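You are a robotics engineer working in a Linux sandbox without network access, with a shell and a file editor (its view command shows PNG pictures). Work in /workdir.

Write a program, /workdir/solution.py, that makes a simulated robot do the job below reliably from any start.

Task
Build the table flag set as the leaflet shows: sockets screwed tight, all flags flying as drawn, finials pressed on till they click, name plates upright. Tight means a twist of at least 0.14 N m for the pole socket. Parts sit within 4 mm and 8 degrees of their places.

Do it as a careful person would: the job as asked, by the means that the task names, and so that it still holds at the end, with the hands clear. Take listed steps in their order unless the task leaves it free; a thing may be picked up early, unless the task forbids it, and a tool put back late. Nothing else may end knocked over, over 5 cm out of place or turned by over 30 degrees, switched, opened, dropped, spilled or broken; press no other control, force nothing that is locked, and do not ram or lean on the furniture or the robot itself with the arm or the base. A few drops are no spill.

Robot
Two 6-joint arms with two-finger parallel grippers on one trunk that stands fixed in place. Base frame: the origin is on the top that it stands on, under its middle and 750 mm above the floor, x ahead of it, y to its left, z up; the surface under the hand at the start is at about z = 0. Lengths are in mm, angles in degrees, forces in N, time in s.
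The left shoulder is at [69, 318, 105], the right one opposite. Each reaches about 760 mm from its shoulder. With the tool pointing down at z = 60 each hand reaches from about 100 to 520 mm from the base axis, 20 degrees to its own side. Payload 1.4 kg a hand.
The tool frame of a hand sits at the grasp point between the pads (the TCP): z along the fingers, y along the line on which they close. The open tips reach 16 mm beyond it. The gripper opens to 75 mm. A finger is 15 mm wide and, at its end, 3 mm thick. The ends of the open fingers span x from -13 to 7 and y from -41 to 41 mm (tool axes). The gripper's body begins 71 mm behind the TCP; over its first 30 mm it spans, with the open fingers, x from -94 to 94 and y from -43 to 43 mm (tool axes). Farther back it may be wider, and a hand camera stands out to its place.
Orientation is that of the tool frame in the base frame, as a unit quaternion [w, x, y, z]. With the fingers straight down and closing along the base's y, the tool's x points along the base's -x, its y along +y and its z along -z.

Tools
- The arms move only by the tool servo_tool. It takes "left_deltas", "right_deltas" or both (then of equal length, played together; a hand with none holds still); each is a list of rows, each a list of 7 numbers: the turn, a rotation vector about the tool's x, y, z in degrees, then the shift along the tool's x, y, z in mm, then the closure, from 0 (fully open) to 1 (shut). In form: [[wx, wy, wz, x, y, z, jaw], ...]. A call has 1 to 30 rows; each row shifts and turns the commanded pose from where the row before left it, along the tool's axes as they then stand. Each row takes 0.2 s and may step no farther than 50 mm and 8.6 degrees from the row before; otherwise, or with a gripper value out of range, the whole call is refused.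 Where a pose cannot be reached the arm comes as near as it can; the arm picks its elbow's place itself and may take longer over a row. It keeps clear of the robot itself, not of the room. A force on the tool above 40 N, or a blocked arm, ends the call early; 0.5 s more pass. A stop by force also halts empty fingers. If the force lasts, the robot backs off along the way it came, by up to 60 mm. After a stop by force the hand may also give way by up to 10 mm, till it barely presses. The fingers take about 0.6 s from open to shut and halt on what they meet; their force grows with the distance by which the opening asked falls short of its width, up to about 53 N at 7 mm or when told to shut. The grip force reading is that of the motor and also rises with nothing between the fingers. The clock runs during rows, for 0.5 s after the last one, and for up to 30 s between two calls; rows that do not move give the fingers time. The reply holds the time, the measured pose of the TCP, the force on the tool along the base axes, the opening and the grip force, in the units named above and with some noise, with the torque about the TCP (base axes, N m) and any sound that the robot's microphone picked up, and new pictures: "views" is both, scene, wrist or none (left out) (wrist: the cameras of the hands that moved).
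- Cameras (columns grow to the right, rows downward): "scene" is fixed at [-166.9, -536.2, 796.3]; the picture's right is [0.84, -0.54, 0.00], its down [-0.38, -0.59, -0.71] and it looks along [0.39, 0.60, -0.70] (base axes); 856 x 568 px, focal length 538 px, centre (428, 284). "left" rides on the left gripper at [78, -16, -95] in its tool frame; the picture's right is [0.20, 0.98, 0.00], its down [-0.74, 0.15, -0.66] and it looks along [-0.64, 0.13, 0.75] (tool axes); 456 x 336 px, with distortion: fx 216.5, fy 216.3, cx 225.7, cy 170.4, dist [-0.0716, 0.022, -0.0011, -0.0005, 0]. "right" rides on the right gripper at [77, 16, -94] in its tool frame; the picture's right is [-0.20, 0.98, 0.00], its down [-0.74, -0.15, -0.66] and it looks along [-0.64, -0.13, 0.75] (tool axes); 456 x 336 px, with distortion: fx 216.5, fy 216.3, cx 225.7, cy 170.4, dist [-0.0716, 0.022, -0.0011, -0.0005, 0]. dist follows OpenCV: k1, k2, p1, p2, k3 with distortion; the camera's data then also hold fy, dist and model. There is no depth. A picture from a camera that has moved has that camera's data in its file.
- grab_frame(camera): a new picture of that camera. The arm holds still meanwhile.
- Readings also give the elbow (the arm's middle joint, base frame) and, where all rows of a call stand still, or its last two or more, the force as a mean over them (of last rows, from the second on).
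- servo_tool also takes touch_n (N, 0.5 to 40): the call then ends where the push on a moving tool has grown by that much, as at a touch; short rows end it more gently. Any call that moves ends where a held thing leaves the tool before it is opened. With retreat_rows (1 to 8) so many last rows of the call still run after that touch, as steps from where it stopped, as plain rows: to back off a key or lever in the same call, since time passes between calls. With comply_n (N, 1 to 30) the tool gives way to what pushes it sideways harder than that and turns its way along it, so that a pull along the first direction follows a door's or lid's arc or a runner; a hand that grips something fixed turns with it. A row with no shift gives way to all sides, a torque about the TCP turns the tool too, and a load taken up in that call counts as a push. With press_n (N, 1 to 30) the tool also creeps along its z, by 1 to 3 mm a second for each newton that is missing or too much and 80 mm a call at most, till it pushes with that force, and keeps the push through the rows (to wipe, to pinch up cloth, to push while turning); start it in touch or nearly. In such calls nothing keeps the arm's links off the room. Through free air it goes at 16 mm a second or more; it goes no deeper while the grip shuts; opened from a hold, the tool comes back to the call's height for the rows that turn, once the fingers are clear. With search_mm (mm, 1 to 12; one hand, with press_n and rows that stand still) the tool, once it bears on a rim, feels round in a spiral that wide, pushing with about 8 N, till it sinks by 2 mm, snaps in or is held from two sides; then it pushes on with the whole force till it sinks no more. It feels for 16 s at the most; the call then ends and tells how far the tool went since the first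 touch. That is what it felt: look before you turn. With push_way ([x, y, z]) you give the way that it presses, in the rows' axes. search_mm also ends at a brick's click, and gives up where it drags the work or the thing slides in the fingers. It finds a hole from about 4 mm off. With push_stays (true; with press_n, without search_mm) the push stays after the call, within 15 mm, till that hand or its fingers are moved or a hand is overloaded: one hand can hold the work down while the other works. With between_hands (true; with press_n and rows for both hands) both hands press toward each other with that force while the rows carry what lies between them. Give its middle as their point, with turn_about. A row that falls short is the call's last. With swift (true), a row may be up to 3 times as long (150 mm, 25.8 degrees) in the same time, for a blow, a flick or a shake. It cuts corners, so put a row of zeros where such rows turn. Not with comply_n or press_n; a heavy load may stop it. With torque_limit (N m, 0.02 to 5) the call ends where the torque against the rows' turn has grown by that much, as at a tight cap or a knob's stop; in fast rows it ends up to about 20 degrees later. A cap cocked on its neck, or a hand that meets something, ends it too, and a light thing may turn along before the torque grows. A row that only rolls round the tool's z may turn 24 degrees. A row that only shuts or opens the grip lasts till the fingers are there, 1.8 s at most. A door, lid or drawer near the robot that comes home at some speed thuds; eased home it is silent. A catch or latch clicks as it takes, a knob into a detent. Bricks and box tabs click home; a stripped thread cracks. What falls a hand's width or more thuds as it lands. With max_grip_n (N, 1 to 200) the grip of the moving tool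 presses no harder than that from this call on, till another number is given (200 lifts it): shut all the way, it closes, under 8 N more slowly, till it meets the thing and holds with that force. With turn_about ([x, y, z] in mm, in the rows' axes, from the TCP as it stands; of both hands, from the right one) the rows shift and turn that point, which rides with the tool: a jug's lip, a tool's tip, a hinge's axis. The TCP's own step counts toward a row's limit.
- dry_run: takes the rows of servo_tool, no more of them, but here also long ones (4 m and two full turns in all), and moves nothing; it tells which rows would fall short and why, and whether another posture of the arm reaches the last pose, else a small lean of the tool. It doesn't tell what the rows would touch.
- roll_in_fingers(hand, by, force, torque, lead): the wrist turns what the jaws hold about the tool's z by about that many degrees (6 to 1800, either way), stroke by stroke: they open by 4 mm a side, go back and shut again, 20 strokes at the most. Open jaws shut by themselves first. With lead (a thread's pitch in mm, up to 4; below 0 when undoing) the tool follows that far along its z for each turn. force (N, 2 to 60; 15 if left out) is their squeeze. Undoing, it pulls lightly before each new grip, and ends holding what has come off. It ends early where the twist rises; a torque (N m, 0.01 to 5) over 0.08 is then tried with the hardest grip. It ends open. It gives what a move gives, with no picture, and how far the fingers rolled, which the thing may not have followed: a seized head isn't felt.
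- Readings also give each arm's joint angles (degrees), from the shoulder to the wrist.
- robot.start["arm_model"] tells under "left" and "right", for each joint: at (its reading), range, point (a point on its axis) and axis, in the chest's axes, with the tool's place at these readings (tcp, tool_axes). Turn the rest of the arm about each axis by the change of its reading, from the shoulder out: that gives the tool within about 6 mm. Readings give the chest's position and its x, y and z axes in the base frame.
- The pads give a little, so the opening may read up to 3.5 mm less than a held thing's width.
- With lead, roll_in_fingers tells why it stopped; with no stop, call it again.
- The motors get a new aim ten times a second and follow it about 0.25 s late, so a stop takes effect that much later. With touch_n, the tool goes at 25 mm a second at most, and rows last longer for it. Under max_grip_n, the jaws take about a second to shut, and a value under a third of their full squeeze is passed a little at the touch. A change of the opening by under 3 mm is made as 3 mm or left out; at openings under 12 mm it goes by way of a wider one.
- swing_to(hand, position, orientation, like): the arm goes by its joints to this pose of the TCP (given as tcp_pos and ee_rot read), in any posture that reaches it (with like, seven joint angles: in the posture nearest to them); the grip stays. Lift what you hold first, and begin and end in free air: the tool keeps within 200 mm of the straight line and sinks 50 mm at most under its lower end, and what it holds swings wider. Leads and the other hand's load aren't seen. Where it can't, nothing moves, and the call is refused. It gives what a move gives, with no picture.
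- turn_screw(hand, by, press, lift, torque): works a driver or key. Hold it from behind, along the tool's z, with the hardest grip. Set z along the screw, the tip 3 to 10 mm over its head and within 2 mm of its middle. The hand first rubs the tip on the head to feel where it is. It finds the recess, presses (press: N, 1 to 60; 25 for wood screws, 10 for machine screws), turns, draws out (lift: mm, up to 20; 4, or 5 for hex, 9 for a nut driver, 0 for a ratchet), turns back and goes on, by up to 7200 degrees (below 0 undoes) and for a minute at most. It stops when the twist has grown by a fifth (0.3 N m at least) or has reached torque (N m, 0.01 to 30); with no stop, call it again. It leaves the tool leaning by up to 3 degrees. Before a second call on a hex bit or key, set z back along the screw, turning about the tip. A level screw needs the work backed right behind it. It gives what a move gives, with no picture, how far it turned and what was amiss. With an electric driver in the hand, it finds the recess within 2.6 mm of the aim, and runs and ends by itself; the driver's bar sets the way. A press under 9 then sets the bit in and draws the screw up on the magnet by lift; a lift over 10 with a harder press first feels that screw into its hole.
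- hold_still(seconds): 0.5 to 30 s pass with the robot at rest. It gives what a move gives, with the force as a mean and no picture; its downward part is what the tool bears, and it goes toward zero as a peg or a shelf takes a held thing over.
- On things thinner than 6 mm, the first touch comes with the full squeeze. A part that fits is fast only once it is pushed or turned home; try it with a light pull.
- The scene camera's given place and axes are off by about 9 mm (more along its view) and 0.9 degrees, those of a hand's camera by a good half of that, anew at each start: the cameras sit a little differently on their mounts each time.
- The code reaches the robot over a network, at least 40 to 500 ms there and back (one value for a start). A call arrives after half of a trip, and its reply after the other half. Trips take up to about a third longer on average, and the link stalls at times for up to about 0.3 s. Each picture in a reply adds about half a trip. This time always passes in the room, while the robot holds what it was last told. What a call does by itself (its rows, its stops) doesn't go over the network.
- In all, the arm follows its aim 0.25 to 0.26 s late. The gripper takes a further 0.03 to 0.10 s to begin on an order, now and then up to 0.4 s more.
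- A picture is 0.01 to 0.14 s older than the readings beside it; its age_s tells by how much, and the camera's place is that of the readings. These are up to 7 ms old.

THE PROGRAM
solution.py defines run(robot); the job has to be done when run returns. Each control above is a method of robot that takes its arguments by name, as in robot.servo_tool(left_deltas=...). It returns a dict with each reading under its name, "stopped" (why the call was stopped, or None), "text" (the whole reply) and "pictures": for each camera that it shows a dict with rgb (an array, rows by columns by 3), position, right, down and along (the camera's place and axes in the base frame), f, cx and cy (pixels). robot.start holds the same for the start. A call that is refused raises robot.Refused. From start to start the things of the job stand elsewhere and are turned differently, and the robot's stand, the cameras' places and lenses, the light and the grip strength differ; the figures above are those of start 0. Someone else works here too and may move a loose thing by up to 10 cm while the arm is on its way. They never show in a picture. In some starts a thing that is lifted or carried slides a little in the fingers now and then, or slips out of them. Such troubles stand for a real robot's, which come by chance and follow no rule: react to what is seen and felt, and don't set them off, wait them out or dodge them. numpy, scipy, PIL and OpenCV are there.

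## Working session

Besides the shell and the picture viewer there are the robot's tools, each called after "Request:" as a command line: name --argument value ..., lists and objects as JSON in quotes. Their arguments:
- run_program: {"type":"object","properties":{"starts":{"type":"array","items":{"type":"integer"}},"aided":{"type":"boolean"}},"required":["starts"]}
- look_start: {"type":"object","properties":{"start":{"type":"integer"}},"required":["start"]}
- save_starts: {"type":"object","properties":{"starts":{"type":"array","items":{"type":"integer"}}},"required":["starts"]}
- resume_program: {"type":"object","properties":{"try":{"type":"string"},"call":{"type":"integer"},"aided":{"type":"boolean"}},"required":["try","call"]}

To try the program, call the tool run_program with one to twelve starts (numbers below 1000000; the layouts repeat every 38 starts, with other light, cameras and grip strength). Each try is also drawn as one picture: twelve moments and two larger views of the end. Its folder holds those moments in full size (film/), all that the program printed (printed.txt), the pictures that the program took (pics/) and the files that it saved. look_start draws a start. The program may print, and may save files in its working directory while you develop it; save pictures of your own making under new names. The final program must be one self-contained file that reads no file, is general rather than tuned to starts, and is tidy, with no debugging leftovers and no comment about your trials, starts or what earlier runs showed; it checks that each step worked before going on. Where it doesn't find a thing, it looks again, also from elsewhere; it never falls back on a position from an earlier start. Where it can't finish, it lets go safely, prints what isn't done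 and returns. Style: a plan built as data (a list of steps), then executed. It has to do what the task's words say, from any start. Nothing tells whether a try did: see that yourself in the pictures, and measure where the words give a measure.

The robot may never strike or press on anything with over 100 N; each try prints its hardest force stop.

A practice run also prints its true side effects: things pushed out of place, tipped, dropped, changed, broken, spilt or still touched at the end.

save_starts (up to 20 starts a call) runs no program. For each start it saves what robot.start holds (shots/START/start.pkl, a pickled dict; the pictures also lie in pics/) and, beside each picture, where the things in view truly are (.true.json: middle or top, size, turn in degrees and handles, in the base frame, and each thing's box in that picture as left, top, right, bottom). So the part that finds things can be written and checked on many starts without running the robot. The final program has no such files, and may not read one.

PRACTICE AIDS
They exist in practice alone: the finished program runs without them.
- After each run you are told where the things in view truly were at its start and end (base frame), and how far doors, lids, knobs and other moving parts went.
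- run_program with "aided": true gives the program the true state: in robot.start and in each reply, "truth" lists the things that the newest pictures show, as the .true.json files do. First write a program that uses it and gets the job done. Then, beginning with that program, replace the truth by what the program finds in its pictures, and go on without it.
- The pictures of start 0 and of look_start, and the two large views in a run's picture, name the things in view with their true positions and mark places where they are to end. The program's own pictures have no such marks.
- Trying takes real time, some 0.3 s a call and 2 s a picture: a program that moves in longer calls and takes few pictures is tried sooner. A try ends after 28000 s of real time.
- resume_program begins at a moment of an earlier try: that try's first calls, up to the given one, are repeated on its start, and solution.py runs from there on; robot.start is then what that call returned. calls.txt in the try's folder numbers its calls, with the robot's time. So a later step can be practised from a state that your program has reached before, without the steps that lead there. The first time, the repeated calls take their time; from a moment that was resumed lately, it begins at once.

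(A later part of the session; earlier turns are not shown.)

```bash
cd /workdir && sed -i "s/for run in ('041_start56','042_start60','041_start74'):/for run,ck in (('041_start56',63),('042_start60',67),('042_start74',116)):/; s/    ck=\[k for k in sorted.*if k>60\]\[0\]; cell/    cell/" t122.py && python t122.py && echo ok; sed -n 105,160p src/b_shapes.py
```

```text
041_start56 63
     cloth of German flag in sleeve of office flag depth -6.6 cloth x 65.0 91.0 z 4.0 18.0 | sleeve z 34.0 60.0
042_start60 67
     cloth of Chinese flag in sleeve of German flag depth -7.2 cloth x 50.0 91.0 z 20.0 49.0 | sleeve z 15.0 60.0
042_start74 116
     cloth of Chinese flag in sleeve of German flag depth -7.1 cloth x 50.0 71.0 z 2.0 22.0 | sleeve z 38.0 60.0
     cloth of German flag in sleeve of office flag depth -6.7 cloth x 68.0 83.0 z 2.0 13.0 | sleeve z 0.0 11.0
     cloth of office flag in sleeve of German flag depth -6.6 cloth x 67.0 84.0 z 2.0 24.0 | sleeve z 0.0 22.0
ok
        return self.at(*self.kind.middle)

    def distance(self, points):
        local = carry(inverse(self.pose), points)
        return np.min([solid.distance(local) for solid in self.kind.solids], 0)


def obstacle(name, solids, at=np.eye(4)):
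    return Thing(Kind(name, solids), at)


# ---------------------------------------------------------------- the robot's own shape

OPENING, TIP = 75.0, 15.7
# A finger's cross-sections in tool axes: z, front x, back x, thickness.
FINGER = np.array([(TIP, 5.8, -5.6, 2.7), (-11.5, 6, -28.5, 7.4), (-38, 6, -47, 18.5), (-50, 6, -90, 23), (-62, 6, -92, 23)])
FINGER_PIECES = {side: [Solid([(x, side * y, z) for z, front, back, thick in FINGER[k:k + 2] for x in (front, back) for y in (0, thick)], "grip")
                        for k in range(4)] for side in (1, -1)}
PALM = box((-94, 13), (-45, 45), (-105, -52))


def finger_balls():
    balls = []
    for z, count in ((14.3, 4), (10, 4), (5, 4), (0, 4), (-6, 5), (-13, 5), (-21, 4), (-30, 4), (-40, 4), (-54, 6)):
        front, back, thick = (np.interp(-z, -FINGER[:, 0], FINGER[:, k]) for k in (1, 2, 3))
        balls += [(x, thick / 2, z, thick / 2) for x in np.linspace(front - thick / 2, back + thick / 2, count)]
    return np.array(balls)


FINGER_BALLS = finger_balls()
SHUT_FINGERS = np.concatenate([FINGER_BALLS, FINGER_BALLS * (1, -1, 1, 1)])
FINGER_HULL = np.array([(-5, 0, 0, 22), (-25, 0, -35, 38)])
HAND_BALLS = np.array([(x, y, -73, 14) for x in (-82, -56, -30, -4) for y in (-31, -10, 10, 31)]
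                      + [(-83, y, -100, 14) for y in (-25, 0, 25)] + [(-44, 0, z, 32) for z in (-100, -130, -165)]
                      + [(x, 0, -122 + (x + 15) / 8, 13) for x in (-5, 15, 35, 55, 70)])
# The robot keeps this wider hull of a hand off its own shoulders and feet, and then falls short of the pose asked.
GUARDED_HULL = np.array([(-10, 33, 4, 23), (-10, -33, 4, 23), (-10, 37, -61, 31), (-10, -37, -61, 31), (-55, 0, -64, 66)])
GUARDED_FEET = np.array([(60, 300 * side + y, 10, 48) for side in (1, -1) for y in (-72, -36, 0, 36, 72)])
LINK_BALLS = (np.array([(0, 0, -75, 50), (5, 0, -35, 46), (20, 0, 0, 48)]),
              np.array([(0, 0, z, 38) for z in (50, 95, 140, 185, 225)] + [(0, 0, 264, 48)]),
              np.array([(-35, 0, 35, 42)] + [(-60, 0, z, 33) for z in (75, 115, 155, 195)] + [(-60, 0, 245, 38)]),
              np.array([(0, 0, 74, 34), (-58, 0, 74, 40), (-45, 0, 35, 30)]))


def moved_balls(T, balls):
    centres = carry(T, balls[:, :3])
    return np.concatenate([centres, np.broadcast_to(balls[:, 3:], centres.shape[:-1] + (1,))], -1)


def gripper_balls(side, width):
    fingers = FINGER_BALLS + (0, width / 2, 0, 0)
    return np.concatenate([fingers, fingers * (1, -1, 1, 1), HAND_BALLS, [(88, -18 * side, -107, 24)]])


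def gripper_pieces(tool, width):
    return [(PALM, tool)] + [(piece, tool @ shift(y=side * width / 2)) for side in (1, -1) for piece in FINGER_PIECES[side]]
```

View /workdir/v/a.png

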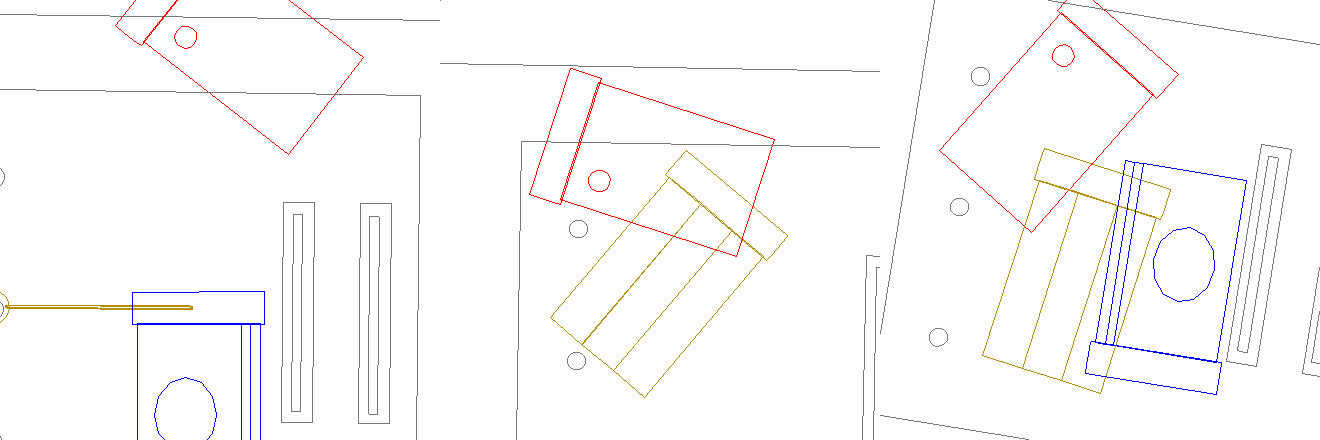

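```bash
cd /workdir && cat > x8.py <<'E'
# prying experiment on the tangle layouts
def wedged_area(poses, other):
    cloth, relative = np.column_stack(grid(np.arange(8, 91, 2), [0], np.arange(3, 58, 2))), inverse(other.pose) @ poses
    return 4 * sum((FLAGS[0].solids[0].distance(carry(T, cloth)) < 0).sum(-1) for T in (relative, inverse(relative)))

def best_pry(cell, one, two):
    sleeves = [obstacle("sleeve", flag.kind.solids[:1], flag.pose) for flag in (one, two)]
    rest = [t for t in cell.others() if t.distance(one.middle()[None])[0] < 200]
    found, steps = [], np.arange(0, 42)
    for h1, h2, aside in itertools.product((6, 18, 30, 42, 54), (0, 10, 20, 30, 40, 50, 60), (0, -8, 8)):
        p, q = one.at(0, 0, h1), two.at(0, 0, h2)
        way = unit((q - p) * (1, 1, 0)); yaw = np.degrees(np.arctan2(-way[X], way[Y]))
        for tilt in (0, 14, -14, 28, -28):
            tool = shift(*(p + q)[:2] / 2, 45) @ turn(Z, yaw) @ shift(aside) @ turn(Y, 180 + tilt) @ shift(z=-TIP)
            sunk = shift(z=-np.arange(0, 45, 0.5)) @ tool
            tips = SHUT_FINGERS[SHUT_FINGERS[:, Z] > -15]
            tool = sunk[max(np.cumprod(gap_to_things(moved_balls(sunk, tips), rest) > 0.5).sum() - 1, 0)]
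            reach, square = [], []
            for sign, sleeve in zip((-1, 1), sleeves):
                balls = moved_balls(tool @ shift(y=sign * steps), tips[sign * tips[:, Y] > 0])
                gaps = (sleeve.distance(balls[..., :3].reshape(-1, 3)).reshape(balls.shape[:2]) - balls[..., 3]).min(1)
                k = np.argmax(gaps < 0)
                if k < 2 or gap_to_things(balls[:k - 1], rest).min() < -0.7: break
                reach.append(k); square.append(gaps[k - 1] - gaps[k])
            if len(reach) < 2 or min(square) < 0.75: continue
            stroke = 74 - sum(reach)
            left = wedged_area(pose(position=np.outer((0.5, 1), stroke * way)) @ two.pose, one).mean()
            cost = left / 40 + 25 * (2 - sum(square)) - stroke / 5 + abs(tilt) / 14
            found.append((cost, tool @ shift(y=(reach[1] - reach[0]) / 2), sum(reach), stroke, square))
    choices = []
    for cost, tool, gap, stroke, square in sorted(found, key=lambda f: f[0])[:60]:
        for arm, flip in itertools.product(cell.free_arms(), (0, 180)):
            t = (tool @ turn(Z, flip))[None]
            extra = reach_costs(arm, t, POKE_RISE)[0]
            if np.isfinite(extra):
                extra += max(room_costs(cell.space(arm, work_hand(arm, w), cell.all(*FLAGS)), t, POKE_RISE)[0] for w in (max(gap - 16, 0), gap))
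            if np.isfinite(extra): choices.append((cost + extra, arm, t[0], gap, stroke, square))
    return min(choices, key=lambda c: c[0], default=None)

def pry_experiment(cell):
    flags = cell.all(*FLAGS)
    for count in range(4):
        for flag in flags:
            if stuck_to(flag, flags, -3) or count: locate(cell, flag)
        pairs = [(a, b) for a, b in itertools.combinations(flags, 2) if stuck_to(a, [b], 1)]
        print('EXP areas', [(a.kind.name, b.kind.name, wedged_area(a.pose, b)) for a, b in pairs], 'call', cell.robot.n)
        best = min(filter(None, (best_pry(cell, a, b) for a, b in pairs[count % max(len(pairs), 1):][:1])), key=lambda c: c[0], default=None)
        if not best: print('EXP no pry'); return
        cost, arm, tool, gap, stroke, square = best
        print('EXP pry', cost, arm.name, gap, stroke, square, 180 - lean(tool))
        cell.go(arm, arm.postures(shift(z=POKE_RISE) @ tool), max(gap - 16, 0)); arm.look()
        arm.line_up(shift(z=14) @ tool, -UP, 1.5, 2); arm.glide(shift(z=-2) @ tool, 4); push(arm, 5)
        print('EXP down', offset(arm.tool, tool), arm.force); arm.look()
        for w in (gap + 2, gap + 5, gap + 8, 75, 75, 75, 75, 75):
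            arm.opening = min(w, 75); arm.drive([arm.aim] * (4 if w < 75 else 25), max_grip_n=200)
            print(f'EXP open {w} width {arm.width} grip {arm.reply[arm.name + "_grasp_force"]}', offset(arm.tool, tool), arm.force, arm.reply['stopped'], arm.heard)
        arm.look()
        for k in range(3):
            arm.drive(np.concatenate([arm.aim + 1.5 * SHAKE] * 4))
            print(f'EXP shaken width {arm.width}', offset(arm.tool, tool), arm.force)
        arm.look(); arm.set_opening(max(arm.width - 14, 0)); arm.glide(shift(z=POKE_RISE + 10) @ arm.tool, 8); arm.look()
N=int(os.getcwd().split('start')[-1]) if 'start' in os.getcwd() else 0
if N % 38 in (18,22,36):
    LAST_STAGE=2; untangle_flags=pry_experiment; CAP_TROUBLES=2
E
cat > t123.py <<'E'
from t122 import *
import S,os
exec(open('x8.py').read().split('N=int')[0])
import time
ims=[]
for run,ck in (('041_start56',63),('042_start60',67),('042_start74',116)):
    cell=off.load(run,ck); fl=cell.all(*FLAGS); ex=[]
    for a,b in itertools.combinations(fl,2):
        if stuck_to(a,[b],1):
            t=time.time(); r=best_pry(cell,a,b); print(run,a.kind.name,b.kind.name,wedged_area(a.pose,b),round(time.time()-t),r and (round(r[0],1),r[1].name,r[2][:3,3],180-lean(r[2]),*r[3:]))
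            if r:
                for s in (1,-1): ex.append((carry(r[2]@shift(y=s*r[3]/2),FINGER_BALLS[:8,:3]*(1,s,1)),(0,160,0)))
    ims.append(plan_view(cell,ex))
cv2.imwrite('v/a.png',mont(ims,3))
E
python -c "import build; build.build((),'S.py')"; python t123.py && echo ok
```

```text
041_start56 German flag office flag 364 4 (6.8, 'right', array([ 323.8, -247.5,   24.7]), 0.0, 46, 28, [0.8700399800914411, 0.9996685287521814])
042_start60 German flag Chinese flag 620 5 (-1.5, 'right', array([ 429.5, -239.8,   32.2]), 0.0, 36, 38, [0.9782776003461606, 0.968737758615509])
042_start74 Chinese flag German flag 288 6 (-2.5, 'right', array([ 335.7, -298. ,   32.2]), 14.0, 33, 41, [0.9578568815046005, 0.9712118152187781])
042_start74 German flag office flag 456 7 (4.7, 'right', array([ 268.1, -304.2,   33.2]), 14.0, 55, 19, [0.9680816994058645, 0.9849740512802025])
ok
```

```bash
cd /workdir && ls && wc -l src/*.py
```

```text
D.py
S.py
__pycache__
al.py
ba.py
build.py
cal0.py
ck.py
cl.py
dev.py
dv.py
e1.py
e13.py
e14.py
e15.py
e16.py
e17.py
e18.py
e19.py
e2.py
e20.py
e21.py
e22.py
e23.py
e24.py
e25.py
e3.py
e4.py
e5.py
e6.py
e7.py
e8.py
e9.py
ed.py
fake.py
feas.py
fit.py
kin.py
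lag.py
lc.py
lg.py
mon.sh
mont.py
off.py
old
ortho.py
path.py
pics
runs
seg.sh
sfm.py
shapefit.py
shots
show.py
sm.py
solution.py
src
src_036
src_037
src_040
src_041
src_042
src_043
start0
t10.py
t100.py
t101.py
t102.py
t103.py
t104.py
t105.py
t106.py
t107.py
t108.py
t109.py
t11.py
t110.py
t111.py
t112.py
t113.py
t114.py
t115.py
t116.py
t117.py
t118.py
t119.py
t12.py
t120.py
t121.py
t122.py
t123.py
t13.py
t14.py
t15.py
t16.py
t17.py
t18.py
t19.py
t20.py
t21.py
t22.py
t23.py
t24.py
t25.py
t26.py
t27.py
t28.py
t29.py
t3.py
t30.py
t31.py
t32.py
t33.py
t34.py
t35.py
t36.py
t37.py
t38.py
t39.py
t4.py
t40.py
t41.py
t42.py
t43.py
t44.py
t45.py
t46.py
t47.py
t48.py
t49.py
t5.py
t50.py
t51.py
t52.py
t53.py
t54.py
t55.py
t56.py
t57.py
t58.py
t59.py
t6.py
t60.py
t61.py
t62.py
t63.py
t64.py
t65.py
t66.py
t67.py
t68.py
t69.py
t7.py
t70.py
t71.py
t72.py
t73.py
t74.py
t75.py
t76.py
t77.py
t78.py
t79.py
t8.py
t80.py
t81.py
t82.py
t83.py
t84.py
t85.py
t86.py
t87.py
t88.py
t89.py
t9.py
t90.py
t91.py
t92.py
t93.py
t94.py
t95.py
t96.py
t97.py
t98.py
t99.py
t_finger.py
t_finger2.py
t_post.py
tend.py
truth.py
tt.py
v
verify.py
vp.py
vq.py
vside.py
vv.py
x1.py
x2.py
x3.py
x4.py
x5.py
x6.py
x7.py
x8.py
xlib.py
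   156 src/a_geometry.py
   160 src/b_shapes.py
    30 src/c_colours.py
   269 src/d_vision.py
   177 src/e_calibration.py
   240 src/f_arm.py
   109 src/g_planning.py
    52 src/h_parts.py
   273 src/h_search.py
   218 src/i_cell.py
   148 src/j_moves.py
    78 src/k_stock.py
   556 src/l_handling.py
   190 src/m_fitting.py
   105 src/n_sockets.py
   214 src/o_poles.py
   253 src/p_flags.py
    60 src/q_finials.py
   121 src/r_plates.py
   100 src/s_plan.py
  3509 total
```

```bash
cd /workdir && cat x3.py x7.py x8.py
```

```text
_attempt=attempt
STATE=[]; LAST_STAGE=99
class Abort(BaseException): pass
CAP_CLOCK,CAP_TROUBLES=4800,14
def attempt(robot,text,action,*a):
    cell=CELL[0]; steps=STATE[0]; step=next((s for s in steps if s.text==text),None)
    if step:
        if cell.robot.n: checkpoint(cell,0,text,[(s.text,s.troubles,s.done) for s in steps])
        if cell.robot.last['clock']-STATE[1]>CAP_CLOCK or sum(s.troubles for s in steps)-STATE[2]>=CAP_TROUBLES: raise Abort
        print('##',text,step.troubles)
    def f(*a):
        try: action(*a)
        except Trouble: print('TROUBLE at call',cell.robot.n,[l for l in cell.robot.last['text'].split('\n') if l.startswith(('heard','stop'))]); raise
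        except Exception: print('TROUBLE CRASH'); traceback.print_exc(file=sys.stdout); raise Trouble('crash')
        finally: sys.stdout.flush()
    return _attempt(robot,text,f,*a)
def run(robot):
    real=sys.stdout; sys.stdout=open('out.txt','w')
    cell,i,state=begin(robot); steps=make_plan()
    for t,n,d in state or ():
        for s in steps:
            if s.text==t: s.troubles,s.done=n,d
    STATE.extend([steps,robot.start['clock'],sum(s.troubles for s in steps)])
    steps[:]=[s for s in steps if s.stage<=LAST_STAGE]
    try: carry_out(cell,steps); print('##','end'); clear_hands(cell)
    except Abort: print('## aborted')
    left=open_steps(cell,steps); print('the flag set is built' if not left else 'not done')
    finish(cell); sys.stdout.close(); sys.stdout=real
    print(len(left),'left;',sum(s.troubles for s in steps),'troubles')
# experiments by start number, on top of the whole job
N=int(os.getcwd().split('start')[-1]) if 'start' in os.getcwd() else 0
if N in (86,87):
    _level=level_plate; SPOILT=set()
    def level_plate(arm,level,end,slide):
        if arm.held.kind.name not in SPOILT:
            SPOILT.add(arm.held.kind.name); print('EXP short slide'); _level(arm,level,end,-8); return True
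        return _level(arm,level,end,slide)
if N==88:
    CAP_CLOCK=6500; _place=place_pole; TURNED=[]
    def place_pole(cell,k):
        if k==2 and not TURNED:
            p=cell.loose(POLE)[0]; p.pose=p.pose@END_FOR_END; p.has_lain=True; TURNED.append(p); print('EXP pole believed reversed')
        return _place(cell,k)
# prying experiment on the tangle layouts
def wedged_area(poses, other):
    cloth, relative = np.column_stack(grid(np.arange(8, 91, 2), [0], np.arange(3, 58, 2))), inverse(other.pose) @ poses
    return 4 * sum((FLAGS[0].solids[0].distance(carry(T, cloth)) < 0).sum(-1) for T in (relative, inverse(relative)))

def best_pry(cell, one, two):
    sleeves = [obstacle("sleeve", flag.kind.solids[:1], flag.pose) for flag in (one, two)]
    rest = [t for t in cell.others() if t.distance(one.middle()[None])[0] < 200]
    found, steps = [], np.arange(0, 42)
    for h1, h2, aside in itertools.product((6, 18, 30, 42, 54), (0, 10, 20, 30, 40, 50, 60), (0, -8, 8)):
        p, q = one.at(0, 0, h1), two.at(0, 0, h2)
        way = unit((q - p) * (1, 1, 0)); yaw = np.degrees(np.arctan2(-way[X], way[Y]))
        for tilt in (0, 14, -14, 28, -28):
            tool = shift(*(p + q)[:2] / 2, 45) @ turn(Z, yaw) @ shift(aside) @ turn(Y, 180 + tilt) @ shift(z=-TIP)
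            sunk = shift(z=-np.arange(0, 45, 0.5)) @ tool
            tips = SHUT_FINGERS[SHUT_FINGERS[:, Z] > -15]
            tool = sunk[max(np.cumprod(gap_to_things(moved_balls(sunk, tips), rest) > 0.5).sum() - 1, 0)]
            reach, square = [], []
            for sign, sleeve in zip((-1, 1), sleeves):
                balls = moved_balls(tool @ shift(y=sign * steps), tips[sign * tips[:, Y] > 0])
                gaps = (sleeve.distance(balls[..., :3].reshape(-1, 3)).reshape(balls.shape[:2]) - balls[..., 3]).min(1)
                k = np.argmax(gaps < 0)
                if k < 2 or gap_to_things(balls[:k - 1], rest).min() < -0.7: break
                reach.append(k); square.append(gaps[k - 1] - gaps[k])
            if len(reach) < 2 or min(square) < 0.75: continue
            stroke = 74 - sum(reach)
            left = wedged_area(pose(position=np.outer((0.5, 1), stroke * way)) @ two.pose, one).mean()
            cost = left / 40 + 25 * (2 - sum(square)) - stroke / 5 + abs(tilt) / 14
            found.append((cost, tool @ shift(y=(reach[1] - reach[0]) / 2), sum(reach), stroke, square))
    choices = []
    for cost, tool, gap, stroke, square in sorted(found, key=lambda f: f[0])[:60]:
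        for arm, flip in itertools.product(cell.free_arms(), (0, 180)):
            t = (tool @ turn(Z, flip))[None]
            extra = reach_costs(arm, t, POKE_RISE)[0]
            if np.isfinite(extra):
                extra += max(room_costs(cell.space(arm, work_hand(arm, w), cell.all(*FLAGS)), t, POKE_RISE)[0] for w in (max(gap - 16, 0), gap))
            if np.isfinite(extra): choices.append((cost + extra, arm, t[0], gap, stroke, square))
    return min(choices, key=lambda c: c[0], default=None)

def pry_experiment(cell):
    flags = cell.all(*FLAGS)
    for count in range(4):
        for flag in flags:
            if stuck_to(flag, flags, -3) or count: locate(cell, flag)
        pairs = [(a, b) for a, b in itertools.combinations(flags, 2) if stuck_to(a, [b], 1)]
        print('EXP areas', [(a.kind.name, b.kind.name, wedged_area(a.pose, b)) for a, b in pairs], 'call', cell.robot.n)
        best = min(filter(None, (best_pry(cell, a, b) for a, b in pairs[count % max(len(pairs), 1):][:1])), key=lambda c: c[0], default=None)
        if not best: print('EXP no pry'); return
        cost, arm, tool, gap, stroke, square = best
        print('EXP pry', cost, arm.name, gap, stroke, square, 180 - lean(tool))
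        cell.go(arm, arm.postures(shift(z=POKE_RISE) @ tool), max(gap - 16, 0)); arm.look()
        arm.line_up(shift(z=14) @ tool, -UP, 1.5, 2); arm.glide(shift(z=-2) @ tool, 4); push(arm, 5)
        print('EXP down', offset(arm.tool, tool), arm.force); arm.look()
        for w in (gap + 2, gap + 5, gap + 8, 75, 75, 75, 75, 75):
            arm.opening = min(w, 75); arm.drive([arm.aim] * (4 if w < 75 else 25), max_grip_n=200)
            print(f'EXP open {w} width {arm.width} grip {arm.reply[arm.name + "_grasp_force"]}', offset(arm.tool, tool), arm.force, arm.reply['stopped'], arm.heard)
        arm.look()
        for k in range(3):
            arm.drive(np.concatenate([arm.aim + 1.5 * SHAKE] * 4))
            print(f'EXP shaken width {arm.width}', offset(arm.tool, tool), arm.force)
        arm.look(); arm.set_opening(max(arm.width - 14, 0)); arm.glide(shift(z=POKE_RISE + 10) @ arm.tool, 8); arm.look()
N=int(os.getcwd().split('start')[-1]) if 'start' in os.getcwd() else 0
if N % 38 in (18,22,36):
    LAST_STAGE=2; untangle_flags=pry_experiment; CAP_TROUBLES=2
```

```bash
cd /workdir && cp -r src src_044 && python build.py dev.py x3.py x7.py x8.py && python -c "import ast;ast.parse(open('solution.py').read());print('ok')" && wc solution.py; ls runs | tail -5; df -h . | tail -1
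```

```text
ok
  3703  24804 200510 solution.py
043_start88
043_start89
043_start90
043_start91
043_start92
/dev/vda        252G  9.2G   72G  12% /
```

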